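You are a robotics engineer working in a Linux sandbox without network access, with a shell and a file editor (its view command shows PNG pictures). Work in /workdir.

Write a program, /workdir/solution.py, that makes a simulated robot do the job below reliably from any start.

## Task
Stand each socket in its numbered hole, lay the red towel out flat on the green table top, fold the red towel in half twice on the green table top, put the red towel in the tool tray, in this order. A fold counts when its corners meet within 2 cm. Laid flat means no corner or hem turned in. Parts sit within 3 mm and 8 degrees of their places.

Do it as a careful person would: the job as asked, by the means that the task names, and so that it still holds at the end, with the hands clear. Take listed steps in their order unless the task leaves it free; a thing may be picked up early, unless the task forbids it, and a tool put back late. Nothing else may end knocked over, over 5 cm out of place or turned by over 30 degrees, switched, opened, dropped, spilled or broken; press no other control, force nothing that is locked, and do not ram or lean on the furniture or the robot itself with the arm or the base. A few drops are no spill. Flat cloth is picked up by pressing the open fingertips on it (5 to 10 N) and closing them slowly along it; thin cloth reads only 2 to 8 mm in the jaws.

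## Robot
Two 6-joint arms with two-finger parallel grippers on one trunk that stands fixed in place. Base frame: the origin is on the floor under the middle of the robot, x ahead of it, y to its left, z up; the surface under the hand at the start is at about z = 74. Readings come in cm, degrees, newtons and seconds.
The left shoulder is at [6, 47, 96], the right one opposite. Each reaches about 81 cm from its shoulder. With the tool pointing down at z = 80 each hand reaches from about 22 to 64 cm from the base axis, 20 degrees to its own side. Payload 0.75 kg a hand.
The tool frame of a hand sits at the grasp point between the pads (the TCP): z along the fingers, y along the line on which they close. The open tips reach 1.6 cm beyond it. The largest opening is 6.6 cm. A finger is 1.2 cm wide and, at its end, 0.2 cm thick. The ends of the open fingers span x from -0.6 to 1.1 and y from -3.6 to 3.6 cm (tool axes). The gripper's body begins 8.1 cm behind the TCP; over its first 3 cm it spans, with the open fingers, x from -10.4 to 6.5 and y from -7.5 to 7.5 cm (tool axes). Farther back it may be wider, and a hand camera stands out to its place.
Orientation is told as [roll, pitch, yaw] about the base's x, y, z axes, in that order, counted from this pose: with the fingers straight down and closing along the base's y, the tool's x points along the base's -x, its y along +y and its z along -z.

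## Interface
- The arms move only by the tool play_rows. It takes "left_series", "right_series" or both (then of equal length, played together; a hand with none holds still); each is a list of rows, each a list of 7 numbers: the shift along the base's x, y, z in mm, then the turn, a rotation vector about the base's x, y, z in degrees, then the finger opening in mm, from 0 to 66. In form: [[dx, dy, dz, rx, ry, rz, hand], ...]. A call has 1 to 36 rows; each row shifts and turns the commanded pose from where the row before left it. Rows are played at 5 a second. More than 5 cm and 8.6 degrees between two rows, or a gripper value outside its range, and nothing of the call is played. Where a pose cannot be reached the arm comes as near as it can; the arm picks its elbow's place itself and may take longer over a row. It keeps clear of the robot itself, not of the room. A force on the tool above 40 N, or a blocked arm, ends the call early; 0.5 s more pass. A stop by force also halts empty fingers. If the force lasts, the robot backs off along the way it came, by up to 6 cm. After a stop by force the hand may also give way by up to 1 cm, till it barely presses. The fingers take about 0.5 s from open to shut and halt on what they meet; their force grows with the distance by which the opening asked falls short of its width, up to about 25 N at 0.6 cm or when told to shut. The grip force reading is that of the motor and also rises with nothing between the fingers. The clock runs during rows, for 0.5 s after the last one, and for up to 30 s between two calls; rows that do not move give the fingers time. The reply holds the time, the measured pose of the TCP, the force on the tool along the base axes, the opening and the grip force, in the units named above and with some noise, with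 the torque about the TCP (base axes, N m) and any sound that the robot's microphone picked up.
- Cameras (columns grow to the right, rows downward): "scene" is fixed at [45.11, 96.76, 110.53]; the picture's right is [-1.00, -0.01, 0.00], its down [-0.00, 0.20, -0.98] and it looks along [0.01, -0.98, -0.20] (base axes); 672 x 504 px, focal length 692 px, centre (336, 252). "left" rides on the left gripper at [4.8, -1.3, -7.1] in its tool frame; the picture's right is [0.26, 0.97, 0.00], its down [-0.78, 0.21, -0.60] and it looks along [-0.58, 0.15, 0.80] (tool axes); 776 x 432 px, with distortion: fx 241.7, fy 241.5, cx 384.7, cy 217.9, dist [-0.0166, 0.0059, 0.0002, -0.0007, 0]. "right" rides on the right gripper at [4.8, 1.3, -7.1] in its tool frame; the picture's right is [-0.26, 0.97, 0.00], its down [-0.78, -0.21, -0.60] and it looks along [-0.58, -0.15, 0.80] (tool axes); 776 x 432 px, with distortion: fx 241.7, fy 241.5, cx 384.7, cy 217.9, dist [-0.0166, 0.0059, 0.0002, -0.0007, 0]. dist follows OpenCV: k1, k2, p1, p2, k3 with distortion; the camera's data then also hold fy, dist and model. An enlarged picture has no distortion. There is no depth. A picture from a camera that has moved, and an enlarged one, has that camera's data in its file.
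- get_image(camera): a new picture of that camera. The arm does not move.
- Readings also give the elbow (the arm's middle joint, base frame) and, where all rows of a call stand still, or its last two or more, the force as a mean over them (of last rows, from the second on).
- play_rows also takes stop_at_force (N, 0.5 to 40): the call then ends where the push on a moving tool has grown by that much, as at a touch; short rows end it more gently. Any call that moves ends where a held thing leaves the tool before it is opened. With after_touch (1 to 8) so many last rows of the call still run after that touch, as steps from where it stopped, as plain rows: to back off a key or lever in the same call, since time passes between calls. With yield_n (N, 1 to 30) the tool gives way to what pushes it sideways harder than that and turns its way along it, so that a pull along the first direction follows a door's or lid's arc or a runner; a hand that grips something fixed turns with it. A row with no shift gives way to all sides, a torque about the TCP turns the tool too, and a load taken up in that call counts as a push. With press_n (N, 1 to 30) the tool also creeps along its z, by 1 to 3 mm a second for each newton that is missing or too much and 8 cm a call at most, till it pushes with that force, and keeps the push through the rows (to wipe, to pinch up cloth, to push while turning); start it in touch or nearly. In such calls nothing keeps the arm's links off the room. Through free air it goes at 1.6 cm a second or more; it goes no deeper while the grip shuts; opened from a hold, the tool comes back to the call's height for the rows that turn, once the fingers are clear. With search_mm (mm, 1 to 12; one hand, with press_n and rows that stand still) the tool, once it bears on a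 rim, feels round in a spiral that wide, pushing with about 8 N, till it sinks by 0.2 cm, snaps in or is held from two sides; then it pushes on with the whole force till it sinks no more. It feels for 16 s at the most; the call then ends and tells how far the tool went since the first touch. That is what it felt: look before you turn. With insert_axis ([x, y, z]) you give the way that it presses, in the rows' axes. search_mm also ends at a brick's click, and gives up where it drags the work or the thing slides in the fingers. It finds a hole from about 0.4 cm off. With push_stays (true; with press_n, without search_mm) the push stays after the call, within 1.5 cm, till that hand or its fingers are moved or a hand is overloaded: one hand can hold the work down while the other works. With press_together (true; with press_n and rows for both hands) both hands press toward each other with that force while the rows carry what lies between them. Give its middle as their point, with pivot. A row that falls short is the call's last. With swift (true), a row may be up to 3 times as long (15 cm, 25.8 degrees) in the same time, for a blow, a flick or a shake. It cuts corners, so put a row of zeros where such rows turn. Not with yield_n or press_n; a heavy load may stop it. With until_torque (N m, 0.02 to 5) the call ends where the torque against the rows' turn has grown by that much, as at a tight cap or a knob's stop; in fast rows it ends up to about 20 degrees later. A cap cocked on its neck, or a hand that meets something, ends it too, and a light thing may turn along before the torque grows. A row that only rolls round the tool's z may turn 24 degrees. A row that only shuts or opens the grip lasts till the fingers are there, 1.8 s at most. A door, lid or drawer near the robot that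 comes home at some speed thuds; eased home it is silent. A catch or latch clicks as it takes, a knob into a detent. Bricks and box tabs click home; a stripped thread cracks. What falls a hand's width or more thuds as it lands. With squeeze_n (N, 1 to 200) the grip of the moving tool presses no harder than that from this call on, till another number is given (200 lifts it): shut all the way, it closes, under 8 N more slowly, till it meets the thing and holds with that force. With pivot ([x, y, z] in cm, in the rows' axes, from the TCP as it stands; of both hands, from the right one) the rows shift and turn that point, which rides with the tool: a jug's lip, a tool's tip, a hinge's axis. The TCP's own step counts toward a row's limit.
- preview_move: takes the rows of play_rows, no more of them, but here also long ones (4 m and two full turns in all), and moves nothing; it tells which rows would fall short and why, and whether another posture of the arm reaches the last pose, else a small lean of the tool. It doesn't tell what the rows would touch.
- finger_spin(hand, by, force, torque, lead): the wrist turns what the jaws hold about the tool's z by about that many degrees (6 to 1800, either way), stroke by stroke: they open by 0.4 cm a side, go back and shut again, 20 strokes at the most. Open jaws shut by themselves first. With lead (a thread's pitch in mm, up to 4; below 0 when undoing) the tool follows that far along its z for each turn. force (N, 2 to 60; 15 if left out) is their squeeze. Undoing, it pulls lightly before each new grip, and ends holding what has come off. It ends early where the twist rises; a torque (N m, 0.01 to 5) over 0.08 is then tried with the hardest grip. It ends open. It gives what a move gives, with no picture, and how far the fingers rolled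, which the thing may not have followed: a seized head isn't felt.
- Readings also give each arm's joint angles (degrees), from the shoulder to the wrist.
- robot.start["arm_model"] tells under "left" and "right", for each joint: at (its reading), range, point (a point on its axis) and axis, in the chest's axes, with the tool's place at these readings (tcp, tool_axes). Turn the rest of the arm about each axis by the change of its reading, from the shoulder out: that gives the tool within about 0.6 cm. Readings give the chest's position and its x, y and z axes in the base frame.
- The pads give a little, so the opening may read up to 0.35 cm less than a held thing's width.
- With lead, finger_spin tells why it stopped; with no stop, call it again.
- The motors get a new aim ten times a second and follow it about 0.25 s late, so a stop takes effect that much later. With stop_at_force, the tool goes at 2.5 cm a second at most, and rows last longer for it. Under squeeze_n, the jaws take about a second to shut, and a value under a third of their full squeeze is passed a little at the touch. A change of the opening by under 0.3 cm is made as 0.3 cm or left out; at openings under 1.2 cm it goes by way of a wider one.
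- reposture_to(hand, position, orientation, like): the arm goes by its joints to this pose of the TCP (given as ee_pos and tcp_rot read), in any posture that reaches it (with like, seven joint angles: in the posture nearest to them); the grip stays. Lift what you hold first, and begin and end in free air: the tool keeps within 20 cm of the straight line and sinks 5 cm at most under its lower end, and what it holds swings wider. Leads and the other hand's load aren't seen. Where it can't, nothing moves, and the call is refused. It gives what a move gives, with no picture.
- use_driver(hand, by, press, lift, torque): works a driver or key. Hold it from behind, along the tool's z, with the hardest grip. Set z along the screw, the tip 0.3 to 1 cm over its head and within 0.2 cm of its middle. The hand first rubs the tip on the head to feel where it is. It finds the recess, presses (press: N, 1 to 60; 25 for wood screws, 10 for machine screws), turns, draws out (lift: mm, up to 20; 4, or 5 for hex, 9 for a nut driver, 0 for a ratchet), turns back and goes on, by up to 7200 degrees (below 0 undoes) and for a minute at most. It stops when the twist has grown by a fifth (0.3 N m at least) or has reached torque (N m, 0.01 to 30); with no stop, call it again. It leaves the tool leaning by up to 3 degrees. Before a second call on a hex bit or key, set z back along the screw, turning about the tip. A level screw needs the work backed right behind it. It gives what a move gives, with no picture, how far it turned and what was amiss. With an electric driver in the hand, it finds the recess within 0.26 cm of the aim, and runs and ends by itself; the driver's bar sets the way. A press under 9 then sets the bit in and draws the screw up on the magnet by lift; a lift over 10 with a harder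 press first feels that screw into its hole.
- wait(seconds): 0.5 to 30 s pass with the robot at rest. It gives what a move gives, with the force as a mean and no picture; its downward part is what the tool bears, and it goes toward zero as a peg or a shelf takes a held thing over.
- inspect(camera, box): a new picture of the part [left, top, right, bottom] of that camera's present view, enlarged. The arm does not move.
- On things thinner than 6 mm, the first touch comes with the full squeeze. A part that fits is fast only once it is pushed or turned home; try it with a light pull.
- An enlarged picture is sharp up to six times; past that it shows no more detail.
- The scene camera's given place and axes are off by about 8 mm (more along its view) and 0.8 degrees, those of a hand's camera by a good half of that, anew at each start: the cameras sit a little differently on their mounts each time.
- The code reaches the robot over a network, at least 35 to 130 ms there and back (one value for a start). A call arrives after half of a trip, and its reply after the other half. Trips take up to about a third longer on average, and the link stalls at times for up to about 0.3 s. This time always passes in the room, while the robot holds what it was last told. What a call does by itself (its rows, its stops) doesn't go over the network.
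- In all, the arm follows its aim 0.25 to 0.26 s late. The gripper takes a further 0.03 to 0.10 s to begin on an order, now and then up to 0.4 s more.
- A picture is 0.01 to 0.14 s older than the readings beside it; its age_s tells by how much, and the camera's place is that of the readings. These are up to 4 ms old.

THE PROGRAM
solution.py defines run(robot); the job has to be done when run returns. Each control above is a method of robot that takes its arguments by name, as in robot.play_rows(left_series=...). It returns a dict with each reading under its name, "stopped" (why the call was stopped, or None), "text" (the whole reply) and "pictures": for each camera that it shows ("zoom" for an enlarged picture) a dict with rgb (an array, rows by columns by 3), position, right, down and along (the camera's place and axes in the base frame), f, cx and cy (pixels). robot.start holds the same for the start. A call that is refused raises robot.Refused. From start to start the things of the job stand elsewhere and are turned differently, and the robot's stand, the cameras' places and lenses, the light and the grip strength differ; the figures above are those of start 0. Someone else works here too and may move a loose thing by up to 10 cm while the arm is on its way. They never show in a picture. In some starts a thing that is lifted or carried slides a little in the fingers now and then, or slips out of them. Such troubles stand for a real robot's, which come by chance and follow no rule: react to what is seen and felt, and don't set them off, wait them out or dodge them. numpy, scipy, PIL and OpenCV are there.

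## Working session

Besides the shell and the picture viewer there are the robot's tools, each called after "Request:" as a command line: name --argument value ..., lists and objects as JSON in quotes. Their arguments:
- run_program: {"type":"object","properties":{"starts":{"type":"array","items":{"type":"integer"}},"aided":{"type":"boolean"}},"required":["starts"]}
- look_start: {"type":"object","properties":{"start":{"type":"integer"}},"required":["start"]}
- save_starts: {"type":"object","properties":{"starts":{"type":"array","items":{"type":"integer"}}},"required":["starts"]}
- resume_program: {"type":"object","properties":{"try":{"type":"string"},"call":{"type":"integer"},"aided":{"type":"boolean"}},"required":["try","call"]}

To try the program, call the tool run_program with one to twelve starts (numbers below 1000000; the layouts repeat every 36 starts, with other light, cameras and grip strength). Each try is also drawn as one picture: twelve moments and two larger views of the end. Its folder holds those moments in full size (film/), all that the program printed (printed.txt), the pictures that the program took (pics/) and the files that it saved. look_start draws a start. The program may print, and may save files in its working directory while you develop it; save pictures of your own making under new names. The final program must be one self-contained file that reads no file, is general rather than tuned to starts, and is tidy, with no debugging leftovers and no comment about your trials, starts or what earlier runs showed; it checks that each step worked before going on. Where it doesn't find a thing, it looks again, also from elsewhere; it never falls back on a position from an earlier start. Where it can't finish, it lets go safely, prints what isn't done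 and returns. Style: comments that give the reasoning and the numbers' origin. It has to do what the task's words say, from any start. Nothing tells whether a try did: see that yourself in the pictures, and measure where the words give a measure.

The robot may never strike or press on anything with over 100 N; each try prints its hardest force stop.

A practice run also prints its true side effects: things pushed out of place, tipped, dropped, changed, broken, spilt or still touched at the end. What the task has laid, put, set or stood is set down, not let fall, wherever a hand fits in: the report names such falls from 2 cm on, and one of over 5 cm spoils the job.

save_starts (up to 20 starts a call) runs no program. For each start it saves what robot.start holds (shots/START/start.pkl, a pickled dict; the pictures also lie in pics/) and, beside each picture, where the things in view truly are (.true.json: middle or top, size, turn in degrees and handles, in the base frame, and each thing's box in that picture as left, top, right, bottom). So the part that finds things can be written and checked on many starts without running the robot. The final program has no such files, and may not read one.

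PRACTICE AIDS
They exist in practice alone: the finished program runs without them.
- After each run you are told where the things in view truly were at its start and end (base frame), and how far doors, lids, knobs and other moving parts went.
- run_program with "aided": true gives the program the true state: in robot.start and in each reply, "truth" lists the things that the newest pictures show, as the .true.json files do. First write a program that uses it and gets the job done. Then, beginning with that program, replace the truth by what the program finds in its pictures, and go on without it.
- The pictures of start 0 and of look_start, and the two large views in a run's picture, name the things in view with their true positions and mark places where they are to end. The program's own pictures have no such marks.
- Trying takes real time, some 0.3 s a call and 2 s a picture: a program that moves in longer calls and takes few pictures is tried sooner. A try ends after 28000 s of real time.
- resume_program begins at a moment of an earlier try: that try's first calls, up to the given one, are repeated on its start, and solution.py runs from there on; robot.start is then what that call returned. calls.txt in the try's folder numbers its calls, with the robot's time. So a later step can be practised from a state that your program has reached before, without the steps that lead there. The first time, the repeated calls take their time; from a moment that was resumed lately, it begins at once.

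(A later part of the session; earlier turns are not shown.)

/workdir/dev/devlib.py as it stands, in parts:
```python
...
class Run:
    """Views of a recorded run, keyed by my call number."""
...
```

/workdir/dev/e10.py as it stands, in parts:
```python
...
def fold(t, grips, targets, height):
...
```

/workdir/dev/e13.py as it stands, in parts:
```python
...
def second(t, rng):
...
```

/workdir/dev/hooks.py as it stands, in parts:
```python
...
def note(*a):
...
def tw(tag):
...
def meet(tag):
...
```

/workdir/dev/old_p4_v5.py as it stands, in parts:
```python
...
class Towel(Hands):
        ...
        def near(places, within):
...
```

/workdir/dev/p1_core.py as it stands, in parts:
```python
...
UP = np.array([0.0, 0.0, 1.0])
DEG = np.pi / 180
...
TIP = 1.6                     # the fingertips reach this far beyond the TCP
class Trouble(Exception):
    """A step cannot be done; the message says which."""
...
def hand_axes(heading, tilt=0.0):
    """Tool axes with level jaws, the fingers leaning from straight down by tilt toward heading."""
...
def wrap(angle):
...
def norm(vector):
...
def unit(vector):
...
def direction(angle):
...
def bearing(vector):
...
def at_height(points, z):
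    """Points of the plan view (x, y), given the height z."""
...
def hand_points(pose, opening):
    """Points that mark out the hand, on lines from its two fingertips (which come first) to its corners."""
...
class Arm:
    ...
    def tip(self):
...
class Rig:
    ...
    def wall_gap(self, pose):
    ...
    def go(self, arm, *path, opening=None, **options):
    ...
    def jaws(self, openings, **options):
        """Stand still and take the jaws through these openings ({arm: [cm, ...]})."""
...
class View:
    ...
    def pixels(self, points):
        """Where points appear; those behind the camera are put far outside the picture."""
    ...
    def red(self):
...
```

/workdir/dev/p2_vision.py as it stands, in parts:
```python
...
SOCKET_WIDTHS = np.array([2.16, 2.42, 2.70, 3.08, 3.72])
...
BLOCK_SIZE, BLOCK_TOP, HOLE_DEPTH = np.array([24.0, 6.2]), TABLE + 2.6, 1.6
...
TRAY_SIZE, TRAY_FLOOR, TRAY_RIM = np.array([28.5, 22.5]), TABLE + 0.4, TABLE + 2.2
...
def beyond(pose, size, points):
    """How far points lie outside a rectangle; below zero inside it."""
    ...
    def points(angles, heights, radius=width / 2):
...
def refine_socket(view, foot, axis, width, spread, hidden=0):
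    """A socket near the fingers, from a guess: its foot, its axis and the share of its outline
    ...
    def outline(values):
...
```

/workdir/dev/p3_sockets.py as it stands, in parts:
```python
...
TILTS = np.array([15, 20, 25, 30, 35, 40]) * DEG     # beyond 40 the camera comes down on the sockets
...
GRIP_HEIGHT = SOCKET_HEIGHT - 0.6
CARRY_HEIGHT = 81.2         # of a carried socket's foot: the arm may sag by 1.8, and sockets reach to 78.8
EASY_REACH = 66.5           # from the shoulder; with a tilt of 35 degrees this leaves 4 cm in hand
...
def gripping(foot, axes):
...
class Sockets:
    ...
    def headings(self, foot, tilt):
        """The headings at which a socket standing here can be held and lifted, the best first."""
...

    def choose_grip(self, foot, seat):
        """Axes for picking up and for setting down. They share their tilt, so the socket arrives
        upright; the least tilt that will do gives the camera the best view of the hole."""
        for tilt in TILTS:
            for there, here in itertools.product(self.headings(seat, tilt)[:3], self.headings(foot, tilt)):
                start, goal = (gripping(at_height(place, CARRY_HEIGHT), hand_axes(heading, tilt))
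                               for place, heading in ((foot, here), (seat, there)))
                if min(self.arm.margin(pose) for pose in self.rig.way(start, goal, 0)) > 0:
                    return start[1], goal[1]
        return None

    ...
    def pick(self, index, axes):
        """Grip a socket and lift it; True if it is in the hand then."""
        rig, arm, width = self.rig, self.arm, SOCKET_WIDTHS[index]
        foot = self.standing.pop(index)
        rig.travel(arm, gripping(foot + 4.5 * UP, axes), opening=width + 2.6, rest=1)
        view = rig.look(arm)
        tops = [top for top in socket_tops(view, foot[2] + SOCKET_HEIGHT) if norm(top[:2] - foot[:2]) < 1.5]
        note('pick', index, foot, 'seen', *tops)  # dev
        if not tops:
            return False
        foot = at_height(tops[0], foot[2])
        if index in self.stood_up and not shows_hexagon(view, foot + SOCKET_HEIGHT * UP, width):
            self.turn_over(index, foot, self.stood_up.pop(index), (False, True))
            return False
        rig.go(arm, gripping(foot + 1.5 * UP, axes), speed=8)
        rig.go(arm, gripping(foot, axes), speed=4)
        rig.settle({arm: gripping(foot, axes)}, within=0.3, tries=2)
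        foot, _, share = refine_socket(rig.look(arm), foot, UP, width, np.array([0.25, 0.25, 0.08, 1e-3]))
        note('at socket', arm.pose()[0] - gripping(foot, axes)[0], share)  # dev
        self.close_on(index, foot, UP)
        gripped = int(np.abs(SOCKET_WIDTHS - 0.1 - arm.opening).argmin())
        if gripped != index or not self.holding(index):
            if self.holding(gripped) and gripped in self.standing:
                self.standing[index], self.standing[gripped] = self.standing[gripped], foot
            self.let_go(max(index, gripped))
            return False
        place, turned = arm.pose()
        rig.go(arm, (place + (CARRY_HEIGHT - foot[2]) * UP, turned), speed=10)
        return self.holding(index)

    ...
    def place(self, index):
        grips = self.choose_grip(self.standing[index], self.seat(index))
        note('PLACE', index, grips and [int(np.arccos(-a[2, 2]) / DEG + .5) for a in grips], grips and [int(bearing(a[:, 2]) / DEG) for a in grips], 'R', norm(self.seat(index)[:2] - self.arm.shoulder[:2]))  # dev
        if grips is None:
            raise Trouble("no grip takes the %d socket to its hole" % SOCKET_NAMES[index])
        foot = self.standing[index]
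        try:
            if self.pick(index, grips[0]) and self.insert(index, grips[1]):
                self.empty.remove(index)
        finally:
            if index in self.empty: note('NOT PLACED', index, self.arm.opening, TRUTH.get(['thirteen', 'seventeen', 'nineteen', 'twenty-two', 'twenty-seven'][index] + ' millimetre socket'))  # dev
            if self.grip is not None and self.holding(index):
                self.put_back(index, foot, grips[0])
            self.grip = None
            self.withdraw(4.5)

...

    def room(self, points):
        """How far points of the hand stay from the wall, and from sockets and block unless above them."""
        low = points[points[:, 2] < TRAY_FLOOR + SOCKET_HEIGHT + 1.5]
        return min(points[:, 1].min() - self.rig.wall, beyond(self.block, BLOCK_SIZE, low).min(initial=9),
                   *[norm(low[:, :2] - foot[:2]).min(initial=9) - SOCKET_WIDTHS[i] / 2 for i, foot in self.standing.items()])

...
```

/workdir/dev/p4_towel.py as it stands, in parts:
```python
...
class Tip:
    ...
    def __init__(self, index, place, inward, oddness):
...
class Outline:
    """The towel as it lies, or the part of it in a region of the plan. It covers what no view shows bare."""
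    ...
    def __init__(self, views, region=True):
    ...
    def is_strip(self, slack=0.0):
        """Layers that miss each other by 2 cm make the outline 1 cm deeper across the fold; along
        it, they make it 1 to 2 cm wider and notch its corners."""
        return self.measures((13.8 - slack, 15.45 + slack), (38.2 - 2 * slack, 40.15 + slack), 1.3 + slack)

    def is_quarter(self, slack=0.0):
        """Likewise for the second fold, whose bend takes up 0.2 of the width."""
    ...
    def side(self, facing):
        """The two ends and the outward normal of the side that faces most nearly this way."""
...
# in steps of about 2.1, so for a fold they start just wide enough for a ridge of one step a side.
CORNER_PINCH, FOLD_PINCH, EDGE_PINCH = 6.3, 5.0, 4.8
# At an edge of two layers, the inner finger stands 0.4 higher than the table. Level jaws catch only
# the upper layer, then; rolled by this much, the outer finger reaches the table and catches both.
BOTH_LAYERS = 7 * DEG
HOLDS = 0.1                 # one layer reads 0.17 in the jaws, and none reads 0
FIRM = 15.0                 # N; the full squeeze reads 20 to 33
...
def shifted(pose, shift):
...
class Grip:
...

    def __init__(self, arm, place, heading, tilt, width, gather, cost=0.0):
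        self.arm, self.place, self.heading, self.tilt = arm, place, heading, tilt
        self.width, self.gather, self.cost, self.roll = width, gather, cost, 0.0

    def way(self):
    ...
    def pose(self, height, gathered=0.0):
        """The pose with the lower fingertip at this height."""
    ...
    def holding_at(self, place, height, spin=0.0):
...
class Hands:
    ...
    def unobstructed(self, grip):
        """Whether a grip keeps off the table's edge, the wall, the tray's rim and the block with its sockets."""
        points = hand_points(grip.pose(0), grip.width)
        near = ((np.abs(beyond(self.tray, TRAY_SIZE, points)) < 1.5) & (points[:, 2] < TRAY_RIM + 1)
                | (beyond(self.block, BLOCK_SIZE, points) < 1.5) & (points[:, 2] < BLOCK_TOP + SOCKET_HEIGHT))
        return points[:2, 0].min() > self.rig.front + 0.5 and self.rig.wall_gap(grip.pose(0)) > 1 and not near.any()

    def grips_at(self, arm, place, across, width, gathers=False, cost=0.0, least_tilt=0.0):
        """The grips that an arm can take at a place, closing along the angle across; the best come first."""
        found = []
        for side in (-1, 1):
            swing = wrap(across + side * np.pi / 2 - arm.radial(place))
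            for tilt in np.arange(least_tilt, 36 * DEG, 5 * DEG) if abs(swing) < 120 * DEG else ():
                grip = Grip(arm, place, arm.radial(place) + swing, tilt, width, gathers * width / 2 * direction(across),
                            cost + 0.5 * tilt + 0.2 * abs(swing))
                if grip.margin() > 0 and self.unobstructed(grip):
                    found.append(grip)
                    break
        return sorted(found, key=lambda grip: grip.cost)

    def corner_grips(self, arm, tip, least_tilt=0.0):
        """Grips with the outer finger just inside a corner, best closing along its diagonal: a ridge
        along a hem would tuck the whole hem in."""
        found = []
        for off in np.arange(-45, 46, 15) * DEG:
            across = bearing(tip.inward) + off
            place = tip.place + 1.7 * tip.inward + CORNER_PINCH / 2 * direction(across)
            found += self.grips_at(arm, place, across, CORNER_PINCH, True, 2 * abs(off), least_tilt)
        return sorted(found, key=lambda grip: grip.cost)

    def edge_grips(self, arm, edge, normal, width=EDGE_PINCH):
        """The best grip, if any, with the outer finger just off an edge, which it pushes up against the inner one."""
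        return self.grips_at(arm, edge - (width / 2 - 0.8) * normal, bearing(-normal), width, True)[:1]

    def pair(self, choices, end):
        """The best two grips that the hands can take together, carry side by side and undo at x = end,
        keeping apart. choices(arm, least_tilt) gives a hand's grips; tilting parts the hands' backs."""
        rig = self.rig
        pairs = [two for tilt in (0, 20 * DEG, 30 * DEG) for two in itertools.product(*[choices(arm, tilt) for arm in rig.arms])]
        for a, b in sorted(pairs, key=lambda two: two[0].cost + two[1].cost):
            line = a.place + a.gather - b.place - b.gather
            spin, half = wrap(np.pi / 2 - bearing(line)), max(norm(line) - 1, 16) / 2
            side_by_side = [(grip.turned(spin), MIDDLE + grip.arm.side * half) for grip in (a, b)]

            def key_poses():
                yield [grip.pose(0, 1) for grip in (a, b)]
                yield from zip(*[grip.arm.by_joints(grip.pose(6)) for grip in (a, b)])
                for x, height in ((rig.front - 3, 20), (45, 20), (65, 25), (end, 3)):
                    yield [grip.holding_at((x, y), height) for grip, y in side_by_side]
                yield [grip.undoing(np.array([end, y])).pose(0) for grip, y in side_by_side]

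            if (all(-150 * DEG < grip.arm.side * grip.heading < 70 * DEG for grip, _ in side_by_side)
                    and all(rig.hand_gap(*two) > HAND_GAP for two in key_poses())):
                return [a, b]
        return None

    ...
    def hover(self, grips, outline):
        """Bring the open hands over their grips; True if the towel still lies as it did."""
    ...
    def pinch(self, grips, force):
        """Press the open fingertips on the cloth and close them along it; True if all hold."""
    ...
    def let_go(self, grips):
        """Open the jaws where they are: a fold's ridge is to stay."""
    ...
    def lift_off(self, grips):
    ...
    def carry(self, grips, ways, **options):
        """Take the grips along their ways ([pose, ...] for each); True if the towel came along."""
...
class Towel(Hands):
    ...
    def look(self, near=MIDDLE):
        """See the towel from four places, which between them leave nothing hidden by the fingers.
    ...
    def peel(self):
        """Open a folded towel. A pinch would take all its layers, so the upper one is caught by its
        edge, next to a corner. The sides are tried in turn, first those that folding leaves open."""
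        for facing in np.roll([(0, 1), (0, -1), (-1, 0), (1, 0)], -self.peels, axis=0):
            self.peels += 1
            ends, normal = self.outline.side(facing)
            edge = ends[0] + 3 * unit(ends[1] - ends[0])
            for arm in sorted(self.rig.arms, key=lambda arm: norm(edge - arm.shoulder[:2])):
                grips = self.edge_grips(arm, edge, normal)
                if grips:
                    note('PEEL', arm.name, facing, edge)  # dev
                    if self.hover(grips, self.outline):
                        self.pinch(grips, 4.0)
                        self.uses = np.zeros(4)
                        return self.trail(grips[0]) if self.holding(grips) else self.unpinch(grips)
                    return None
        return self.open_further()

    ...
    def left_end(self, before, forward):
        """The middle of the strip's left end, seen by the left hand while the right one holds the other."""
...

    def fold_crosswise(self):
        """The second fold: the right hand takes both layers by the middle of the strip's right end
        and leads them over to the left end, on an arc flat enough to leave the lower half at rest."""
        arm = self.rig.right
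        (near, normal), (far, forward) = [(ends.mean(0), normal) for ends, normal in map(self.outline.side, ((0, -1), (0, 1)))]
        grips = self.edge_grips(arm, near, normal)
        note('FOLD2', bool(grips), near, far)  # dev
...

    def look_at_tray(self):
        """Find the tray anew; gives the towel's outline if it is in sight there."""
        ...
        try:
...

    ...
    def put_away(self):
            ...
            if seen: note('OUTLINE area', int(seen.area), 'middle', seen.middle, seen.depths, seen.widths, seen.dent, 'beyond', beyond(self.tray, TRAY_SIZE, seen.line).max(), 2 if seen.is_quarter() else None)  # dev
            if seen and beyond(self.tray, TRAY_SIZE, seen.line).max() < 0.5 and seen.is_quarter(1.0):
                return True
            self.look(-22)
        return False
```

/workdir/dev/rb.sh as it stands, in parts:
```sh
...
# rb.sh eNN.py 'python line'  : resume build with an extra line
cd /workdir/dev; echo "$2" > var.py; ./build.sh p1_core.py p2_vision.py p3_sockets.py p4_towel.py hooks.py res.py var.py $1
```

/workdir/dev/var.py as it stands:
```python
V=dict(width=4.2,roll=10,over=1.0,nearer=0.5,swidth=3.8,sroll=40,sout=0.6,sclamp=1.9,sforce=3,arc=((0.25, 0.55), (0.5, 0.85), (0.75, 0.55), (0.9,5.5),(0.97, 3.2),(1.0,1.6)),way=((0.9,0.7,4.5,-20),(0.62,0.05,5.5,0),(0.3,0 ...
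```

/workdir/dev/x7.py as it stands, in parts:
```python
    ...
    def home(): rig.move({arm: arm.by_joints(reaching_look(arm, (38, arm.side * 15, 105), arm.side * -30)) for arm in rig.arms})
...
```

```bash
cd /workdir/dev && cp p4_towel.py p4_towel_028.py && cp p3_sockets.py p3_sockets_028.py && python3 - <<'E'
import re
s=open('p4_towel.py').read()
def rep(a,b,n=1):
    global s
    assert s.count(a)==n,(a,s.count(a)); s=s.replace(a,b)
rep("""CORNER_PINCH, FOLD_PINCH, EDGE_PINCH = 6.3, 5.0, 4.8
# At an edge of two layers, the inner finger stands 0.4 higher than the table. Level jaws catch only
# the upper layer, then; rolled by this much, the outer finger reaches the table and catches both.
BOTH_LAYERS = 7 * DEG
""","""CORNER_PINCH, FOLD_PINCH = 6.3, 5.0
# Bites at an edge: the jaws' opening, their roll, and how far inside the edge they meet. The inner
# finger stands on the cloth, so level jaws catch the uppermost hem alone. Rolled a little, the outer
# finger reaches the table and takes two hems. Rolled far, it slides under the bend of a fold.
ONE_HEM, TWO_HEMS, BEND = (4.8, 0.0, 4.0), (4.2, 10 * DEG, 3.35), (3.8, 40 * DEG, 1.9)
BODY = 15.0                 # the x up to which the robot's own body stops a hand near the table
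""")
rep("""    def __init__(self, arm, place, heading, tilt, width, gather, cost=0.0):
        self.arm, self.place, self.heading, self.tilt = arm, place, heading, tilt
        self.width, self.gather, self.cost, self.roll = width, gather, cost, 0.0
""","""    def __init__(self, arm, place, heading, tilt, width, gather, roll=0.0, cost=0.0):
        self.arm, self.place, self.heading, self.tilt = arm, place, heading, tilt
        self.width, self.gather, self.roll, self.cost = width, gather, roll, cost
""")
rep("""        \"\"\"Whether a grip keeps off the table's edge, the wall, the tray's rim and the block with its sockets.\"\"\"""",
"""        \"\"\"Whether a grip keeps off the table's edge, the robot's body, the wall, the tray's rim and the block.\"\"\"""")
rep("""        return points[:2, 0].min() > self.rig.front + 0.5 and self.rig.wall_gap(grip.pose(0)) > 1 and not near.any()
""","""        return (points[:2, 0].min() > self.rig.front + 0.5 and points[:, 0].min() > BODY
                and self.rig.wall_gap(grip.pose(0)) > 1 and not near.any())
""")
rep("def grips_at(self, arm, place, across, width, gathers=False, cost=0.0, least_tilt=0.0):","def grips_at(self, arm, place, across, width, gather=0.0, roll=0.0, cost=0.0, least_tilt=0.0):")
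rep("""tilt, width, gathers * width / 2 * direction(across),
                            cost + 0.5""","""tilt, width, gather * direction(across),
                            roll, cost + 0.5""")
rep("self.grips_at(arm, place, across, CORNER_PINCH, True, 2 * abs(off), least_tilt)","self.grips_at(arm, place, across, CORNER_PINCH, CORNER_PINCH / 2, cost=2 * abs(off), least_tilt=least_tilt)")
a=s.index("    def edge_grips("); b=s.index("    def pair(")
s=s[:a]+'''    def edge_grips(self, arm, edge, normal, width, roll, depth):
        """The best grip, if any, whose outer finger starts 0.7 off an edge and meets the other one depth inside it."""
        inset = width / 2 * np.cos(roll) - 0.7
        return self.grips_at(arm, edge - inset * normal, bearing(-normal), width, depth - inset, roll)[:1]

'''+s[b:]
rep("grips = self.edge_grips(arm, edge, normal)","grips = self.edge_grips(arm, edge, normal, *ONE_HEM)")
rep("(38.2 - 2 * slack, 40.15 + slack)","(38.2 - 2 * slack, 40.35 + slack)")
a=s.index("    def fold_crosswise("); b=s.index("    def look_at_tray(")
s=s[:a]+'''    def lower_hem_stays(self, outward):
        """Whether the right hand has lifted the upper hem alone. Cloth in the jaws narrows to a point
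        at the fingertips; a layer that has stayed behind shows as a red band beside the outer finger."""
        view, (place, axes) = self.rig.look(self.rig.right), self.rig.right.pose()
        beside = place + axes @ [1.0, 0, TIP] + np.outer(np.linspace(0.5, 1.1, 5), at_height(outward, 0))
        columns, rows = view.pixels(beside).round().astype(int).T
        return view.red()[rows, columns].mean() > 0.5

    def lay_back(self, grip, place, outward):
        """Put a bitten edge back, and sweep its hem out flat with the inner finger."""
        arm = grip.arm
        self.carry([grip], [[grip.holding_at(place, 1.6)]], speed=8)
        self.rig.jaws({arm: [2.0, 4.0]})
        self.rig.go(arm, *[shifted(arm.pose(), at_height(3 * outward, height)) for height in (0, 4)], speed=6)
        self.lift_off([grip])

    def fold_crosswise(self):
        """The second fold: the right hand takes both layers by the middle of the strip's right end
        and leads them over to the left end, on an arc flat enough to leave the lower half at rest."""
        arm = self.rig.right
        (near, normal), (far, forward) = [(ends.mean(0), normal) for ends, normal in map(self.outline.side, ((0, -1), (0, 1)))]
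        grips = self.edge_grips(arm, near, normal, *TWO_HEMS)
        note('FOLD2', bool(grips), near, far)  # dev
        if not grips:
            return self.peel()
        grip, = grips
        if not self.hover(grips, self.outline):
            return None
        if not self.pinch(grips, 4.0):
            return self.let_go(grips)
        # The cloth slides under the inner finger by chance amounts. Drawn taut, the strip tells by
        # its other end how much of its length is in the jaws.
        drawn = self.carry(grips, [[grip.holding_at(arm.tip(), 2.0), grip.holding_at(near + 1.5 * normal, 2.0)]], speed=6)
        start, seen = arm.tip()[:2], self.left_end(far, forward)
        bite = np.inf if seen is None else norm(far - near) - norm(seen - start)
        note('BITE', bite, 'tip', arm.tip(), 'seen', seen, 'was', far); tw('dragged')  # dev
        # More than one step of the weave in the jaws is a ridge, whose outer side would stay turned in.
        if (not drawn or not -1 < bite < 2.3 or not self.carry(grips, [[grip.holding_at(start - 3 * normal, 9)]], speed=8, rest=1)
                or self.lower_hem_stays(normal)):
            note('LAY BACK'); tw('lifted')  # dev
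            return self.lay_back(grip, start, normal)
        # The hand goes 1.2 past the end. That draws the lower half along a little, and the bend comes
        # out tight and off the table, with the hems level: a slack bend leaves the upper half short.
        end = seen + (1.2 - bite) * unit(seen - start) - [0.2, 0]
        radius = norm(end - start) / 2
        arc = [grip.holding_at(start + share * (end - start), height) for share, height in (
            (0.25, 0.65 * radius), (0.5, 0.85 * radius), (0.75, 0.55 * radius), (0.9, 5.5), (0.97, 3.2))]
        if self.carry(grips, [arc], speed=8):
            self.carry(grips, [[grip.holding_at(end, 1.6)]], speed=4, rest=1)
        note('ARC', arm.tip(), end, np.arccos(-arm.pose()[1][2, 2]) / DEG); tw('down'); self.rig.look(arm)  # dev
        return self.let_go(grips)

    # ------------------------------------------------------------ into the tray

    def stow(self):
        """Take the folded towel by its second fold, which faces the tray, and draw it in over the rim.
        All four layers hang from that fold, so the drag keeps them in line."""
        rig, (width, roll, depth) = self.rig, BEND
        toward = max(direction(self.tray[2] + np.arange(4) * np.pi / 2).T, key=lambda way: -way[1])
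        ends, normal = self.outline.side(toward)
        # Near the rim or the wall there may be no room for the full roll.
        grips = [grip for share in (1, 0.6, 0.2) for grip in self.edge_grips(rig.right, ends.mean(0), normal, width, share * roll, depth)][:1]
        note('STOW', bool(grips), self.tray, ends.mean(0), grips and grips[0].roll / DEG)  # dev
        if not grips:
            raise Trouble("the folded towel lies out of reach")
        if not self.hover(grips, self.outline):
            return
        if self.pinch(grips, 3.0):
            rig.look(rig.right)  # dev
            grip, start = grips[0], rig.right.tip()[:2]
            grip.tilt, spin = 0, wrap(bearing(toward) - bearing(normal))
            # The towel's middle trails 7.3 behind the fingertips, and the hand is 7.5 wide to each side.
            end = np.maximum(self.tray[:2] + 7.3 * toward, [0, rig.wall + 8.5])
            run = (end - start) @ toward
            # It comes in line with the tray in the first half of the way, and trails straight in the second.
            way = [grip.holding_at(end - short * run * toward + aside * (start - end + run * toward), height, (1 - aside) * spin)
                   for short, aside, height in ((0.95, 0.9, 4), (0.9, 0.7, 4.5), (0.62, 0.05, 5.5), (0.3, 0, 5.5), (0.05, 0, 4.2), (0, 0, 2.2))]
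            self.carry(grips, [way], speed=7, rest=1)
            note('STOWED', rig.right.tip(), rig.right.opening); rig.look(rig.right); tw('down')  # dev
        self.let_go(grips)

'''+s[b:]
open('p4_towel.py','w').write(s)

s=open('p3_sockets.py').read()
rep("""    def choose_grip(self, foot, seat):
        \"\"\"Axes for picking up and for setting down. They share their tilt, so the socket arrives
        upright; the least tilt that will do gives the camera the best view of the hole.\"\"\"
        for tilt in TILTS:
            for there, here in itertools.product(self.headings(seat, tilt)[:3], self.headings(foot, tilt)):
""","""    def choose_grip(self, index):
        \"\"\"Axes for picking up and for setting down. They share their tilt, so the socket arrives
        upright; the least tilt that will do gives the camera the best view of the hole.\"\"\"
        foot, seat = self.standing[index], self.seat(index)

        def crowding(heading):
            fingers = hand_points(gripping(foot, hand_axes(heading, tilt)), SOCKET_WIDTHS[index] + JAW_PLAY)
            return max(1 - self.room(fingers, apart_from=index), 0)

        for tilt in TILTS:
            for there, here in itertools.product(self.headings(seat, tilt)[:3], sorted(self.headings(foot, tilt), key=crowding)):
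""")
rep("self.choose_grip(self.standing[index], self.seat(index))","self.choose_grip(index)")
rep("opening=width + 2.6, rest=1)","opening=width + JAW_PLAY, rest=1)")
rep("""CARRY_HEIGHT = 81.2 ""","""JAW_PLAY = 2.6              # the jaws come down this much wider than a socket
CARRY_HEIGHT = 81.2 """)
rep("""        if not tops:
            return False
        foot = at_height(tops[0], foot[2])
""","""        if not tops:
            # A top that merges with the wall or a neighbour is no disc; the whole outline still tells.
            *tops, _, share = refine_socket(view, foot, UP, width, np.array([0.5, 0.5, 0.08, 1e-3]))
            note('outline', *tops, share)  # dev
            if share < 0.45:
                return False
        foot = at_height(tops[0], foot[2])
""")
rep("""    def room(self, points):""","""    def room(self, points, apart_from=None):""")
rep("""        return min(points[:, 1].min() - self.rig.wall, beyond(self.block, BLOCK_SIZE, low).min(initial=9),
                   *[norm(low[:, :2] - foot[:2]).min(initial=9) - SOCKET_WIDTHS[i] / 2 for i, foot in self.standing.items()])""",
"""        gaps = [norm(low[:, :2] - foot[:2]).min(initial=9) - SOCKET_WIDTHS[i] / 2 for i, foot in self.standing.items() if i != apart_from]
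        return min(points[:, 1].min() - self.rig.wall, beyond(self.block, BLOCK_SIZE, low).min(initial=9), *gaps)""")
open('p3_sockets.py','w').write(s)
E
grep -n "Grip(" p4_towel.py; cat x7.py | head -50; python3 - <<'E'
from t_out import *
import p4_towel as P
for n,cs in (('035_start113',(63,65,67)),('033_start113',(54,56,58)),('032_start113',(55,57,59))):
    r=Run(n)
    for z in (74.15,74.55,74.9):
        P.CLOTH=z; o=P.Outline([r.V[c] for c in cs]); print(n,z,o.depths,o.widths,o.dent)
E
```

```text
218:        return Grip(self.arm, self.place, self.heading + spin, self.tilt, self.width, about_z(spin)[:2, :2] @ self.gather)
226:            grips.append(Grip(self.arm, place + 0.6 * self.gather, heading, tilt, self.width, -1.9 * self.gather))
254:                grip = Grip(arm, place, arm.radial(place) + swing, tilt, width, gather * direction(across),
from mock import *
import time, p3_sockets
wire(p4_towel); p4_towel.meet=lambda t:None
for name in sys.argv[1:]:
    r=Run(name); rig=mockrig(r,31 if name.endswith('start36') else 26)
    for a in rig.arms: a.squeeze=25
    t=Towel(rig,np.array([40,-47,1.57]),np.array([70,-45,1.0,76.6]))
    def home(): rig.move({arm: arm.by_joints(reaching_look(arm, (38, arm.side * 15, 105), arm.side * -30)) for arm in rig.arms})
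    home(); t.look=home; t.stretch=lambda g: 21.0
    Outline.has_moved=lambda s,v: False
    def le(before,forward):
        arm=rig.left; p=reaching(arm, at_height(before - 4.5 * forward, 100), bearing(-forward), 0); rig.go(arm,*arm.by_joints(p)); print(p[1][:,2], arm.camera(arm.read)[0], before)
        rig.go(arm, *arm.by_joints(looking(arm, (36, 40, 104)))); return before-3*forward
    t.left_end=le
    for c,v in outlines(r):
        hooks.TRUTH.update(r.truth[c]); t0=time.time(); t.outline=o=Outline(v); print('--',name,c,int(o.area),o.depths,o.widths,'%.1f'%o.dent,o.is_flat(0),o.is_strip(),o.is_quarter(),o.is_doubled()); rig.n=0
        if o.is_flat(): t.fold_lengthwise()
        elif o.is_strip(): t.fold_crosswise(); home(); t.peel()
        elif o.is_quarter(2):
            for t.tray in (np.array([40,-47,1.57]),np.array([43,-46,0.]),np.array([47.4,-46.9,3.1])):
                print(t.stow(),rig.right.tip()); home()
            t.peel()
            break
        home()
035_start113 74.15 [14.870954 14.701905] [20.241518 20.51299 ] 0.39376141029246287
035_start113 74.55 [14.731485 14.718524] [20.038622 20.06338 ] 0.4954343070279406
035_start113 74.9 [14.522149 14.60944 ] [19.811407 19.825136] 0.3366811488687126
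033_start113 74.15 [15.202841 14.601474] [20.440071 21.39018 ] 0.5908662637170745
033_start113 74.55 [14.983453 14.615691] [20.283293 21.003983] 0.49933983420512323
033_start113 74.9 [14.64157  14.599806] [20.035181 20.72088 ] 0.4114550365786808
032_start113 74.15 [15.145782  14.5931835] [20.581236 20.91442 ] 0.47097955987419676
032_start113 74.55 [14.9831   14.603273] [20.358011 20.560566] 0.46319831566152964
032_start113 74.9 [14.697715 14.553962] [20.091873 20.312603] 0.4289084455231386
```

```bash
cd /workdir/dev && python3 - <<'E'
s=open('p4_towel.py').read()
a="""            if seen and beyond(self.tray, TRAY_SIZE, seen.line).max() < 0.5 and seen.is_quarter(1.0):
                return True
            self.look(-22)
        return False
"""
b="""            inside = seen and beyond(self.tray, TRAY_SIZE, seen.line).max() < 0.5
            if inside and seen.is_quarter(1.0):
                return True
            self.look(-22)
            if inside:
                break
        return False
"""
assert a in s; open('p4_towel.py','w').write(s.replace(a,b))
s=open('x7.py').read()
s=s.replace("    t.left_end=le\n","    t.left_end=le; t.lower_hem_stays=lambda o,k=[0]: k.__setitem__(0,k[0]+1) or k[0]==1\n").replace("t.fold_crosswise(); home();","t.fold_crosswise(); home(); t.fold_crosswise(); home();")
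open('x7.py','w').write(s)
E
timeout 500 python3 x7.py 028_start113 2>&1 | cut -c1-200 | tail -50
```

```text
-- 028_start113 142 371 [16.5 21.2] [19.4 27. ] 3.4 False False False False
-- 028_start113 162 570 [24.1 19.8] [34.1 33.3] 6.8 False False False False
-- 028_start113 182 596 [24.3 20.6] [28.8 34.7] 7.3 False False False False
-- 028_start113 213 1148 [29.6 29.1] [39.4 39.1] 0.6 True False False False
FOLD1 True
pinch ('left', -89, 0, 0.25, 0.25, 25) ('right', 90, 0, 0.25, 0.25, 25) 7.00 [(0.25, 25)] [(0.25, 25)]
-- 028_start113 242 583 [14.6 15.1] [39.9 39. ] 1.0 False True False True
FOLD2 True [ 37.7 -26.4] [37.7 13.1]
pinch ('right', 0, 0, 0.25, 0.25, 25) 4.00 [(0.25, 25)]
[-0. -0. -1.] [ 36.2  13.3 108.9] [37.7 13.1]
BITE 1.50 tip [ 37.7 -27.9  76. ] seen [37.7 10.1] was [37.7 13.1]
LAY BACK
FOLD2 True [ 37.7 -26.4] [37.7 13.1]
pinch ('right', 0, 0, 0.25, 0.25, 25) 4.00 [(0.25, 25)]
[-0. -0. -1.] [ 36.2  13.3 108.9] [37.7 13.1]
BITE 1.50 tip [ 37.7 -27.9  76. ] seen [37.7 10.1] was [37.7 13.1]
ARC [37.5  9.8 75.6] [37.5  9.8] 17.50
PEEL left [0 1] [33.4 13.2]
pinch ('left', 0, 0, 0.25, 0.25, 25) 4.00 [(0.25, 25)]
TRAIL left
-- 028_start113 267 291 [14.9 14.7] [19.7 19.7] 0.6 False False True True
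STOW True [ 40.  -47.    1.6] [37.5 -8.6] 40.00
pinch ('right', -1, 0, 0.25, 0.25, 25) 3.00 [(0.25, 25)]
STOWED [ 40.  -54.3  76.2] 0.25
None [ 40.  -54.3  86. ]
STOW True [ 43. -46.   0.] [37.5 -8.6] 40.00
pinch ('right', -1, 0, 0.25, 0.25, 25) 3.00 [(0.25, 25)]
STOWED [ 43.  -53.3  76.2] 0.25
None [ 43.  -53.3  86. ]
STOW True [ 47.4 -46.9   3.1] [37.5 -8.6] 40.00
pinch ('right', -1, 0, 0.25, 0.25, 25) 3.00 [(0.25, 25)]
STOWED [ 47.1 -54.2  76.2] 0.25
None [ 47.1 -54.2  86. ]
PEEL right [ 0 -1] [33.1 -8.6]
pinch ('right', -1, 0, 0.25, 0.25, 25) 4.00 [(0.25, 25)]
TRAIL right
```

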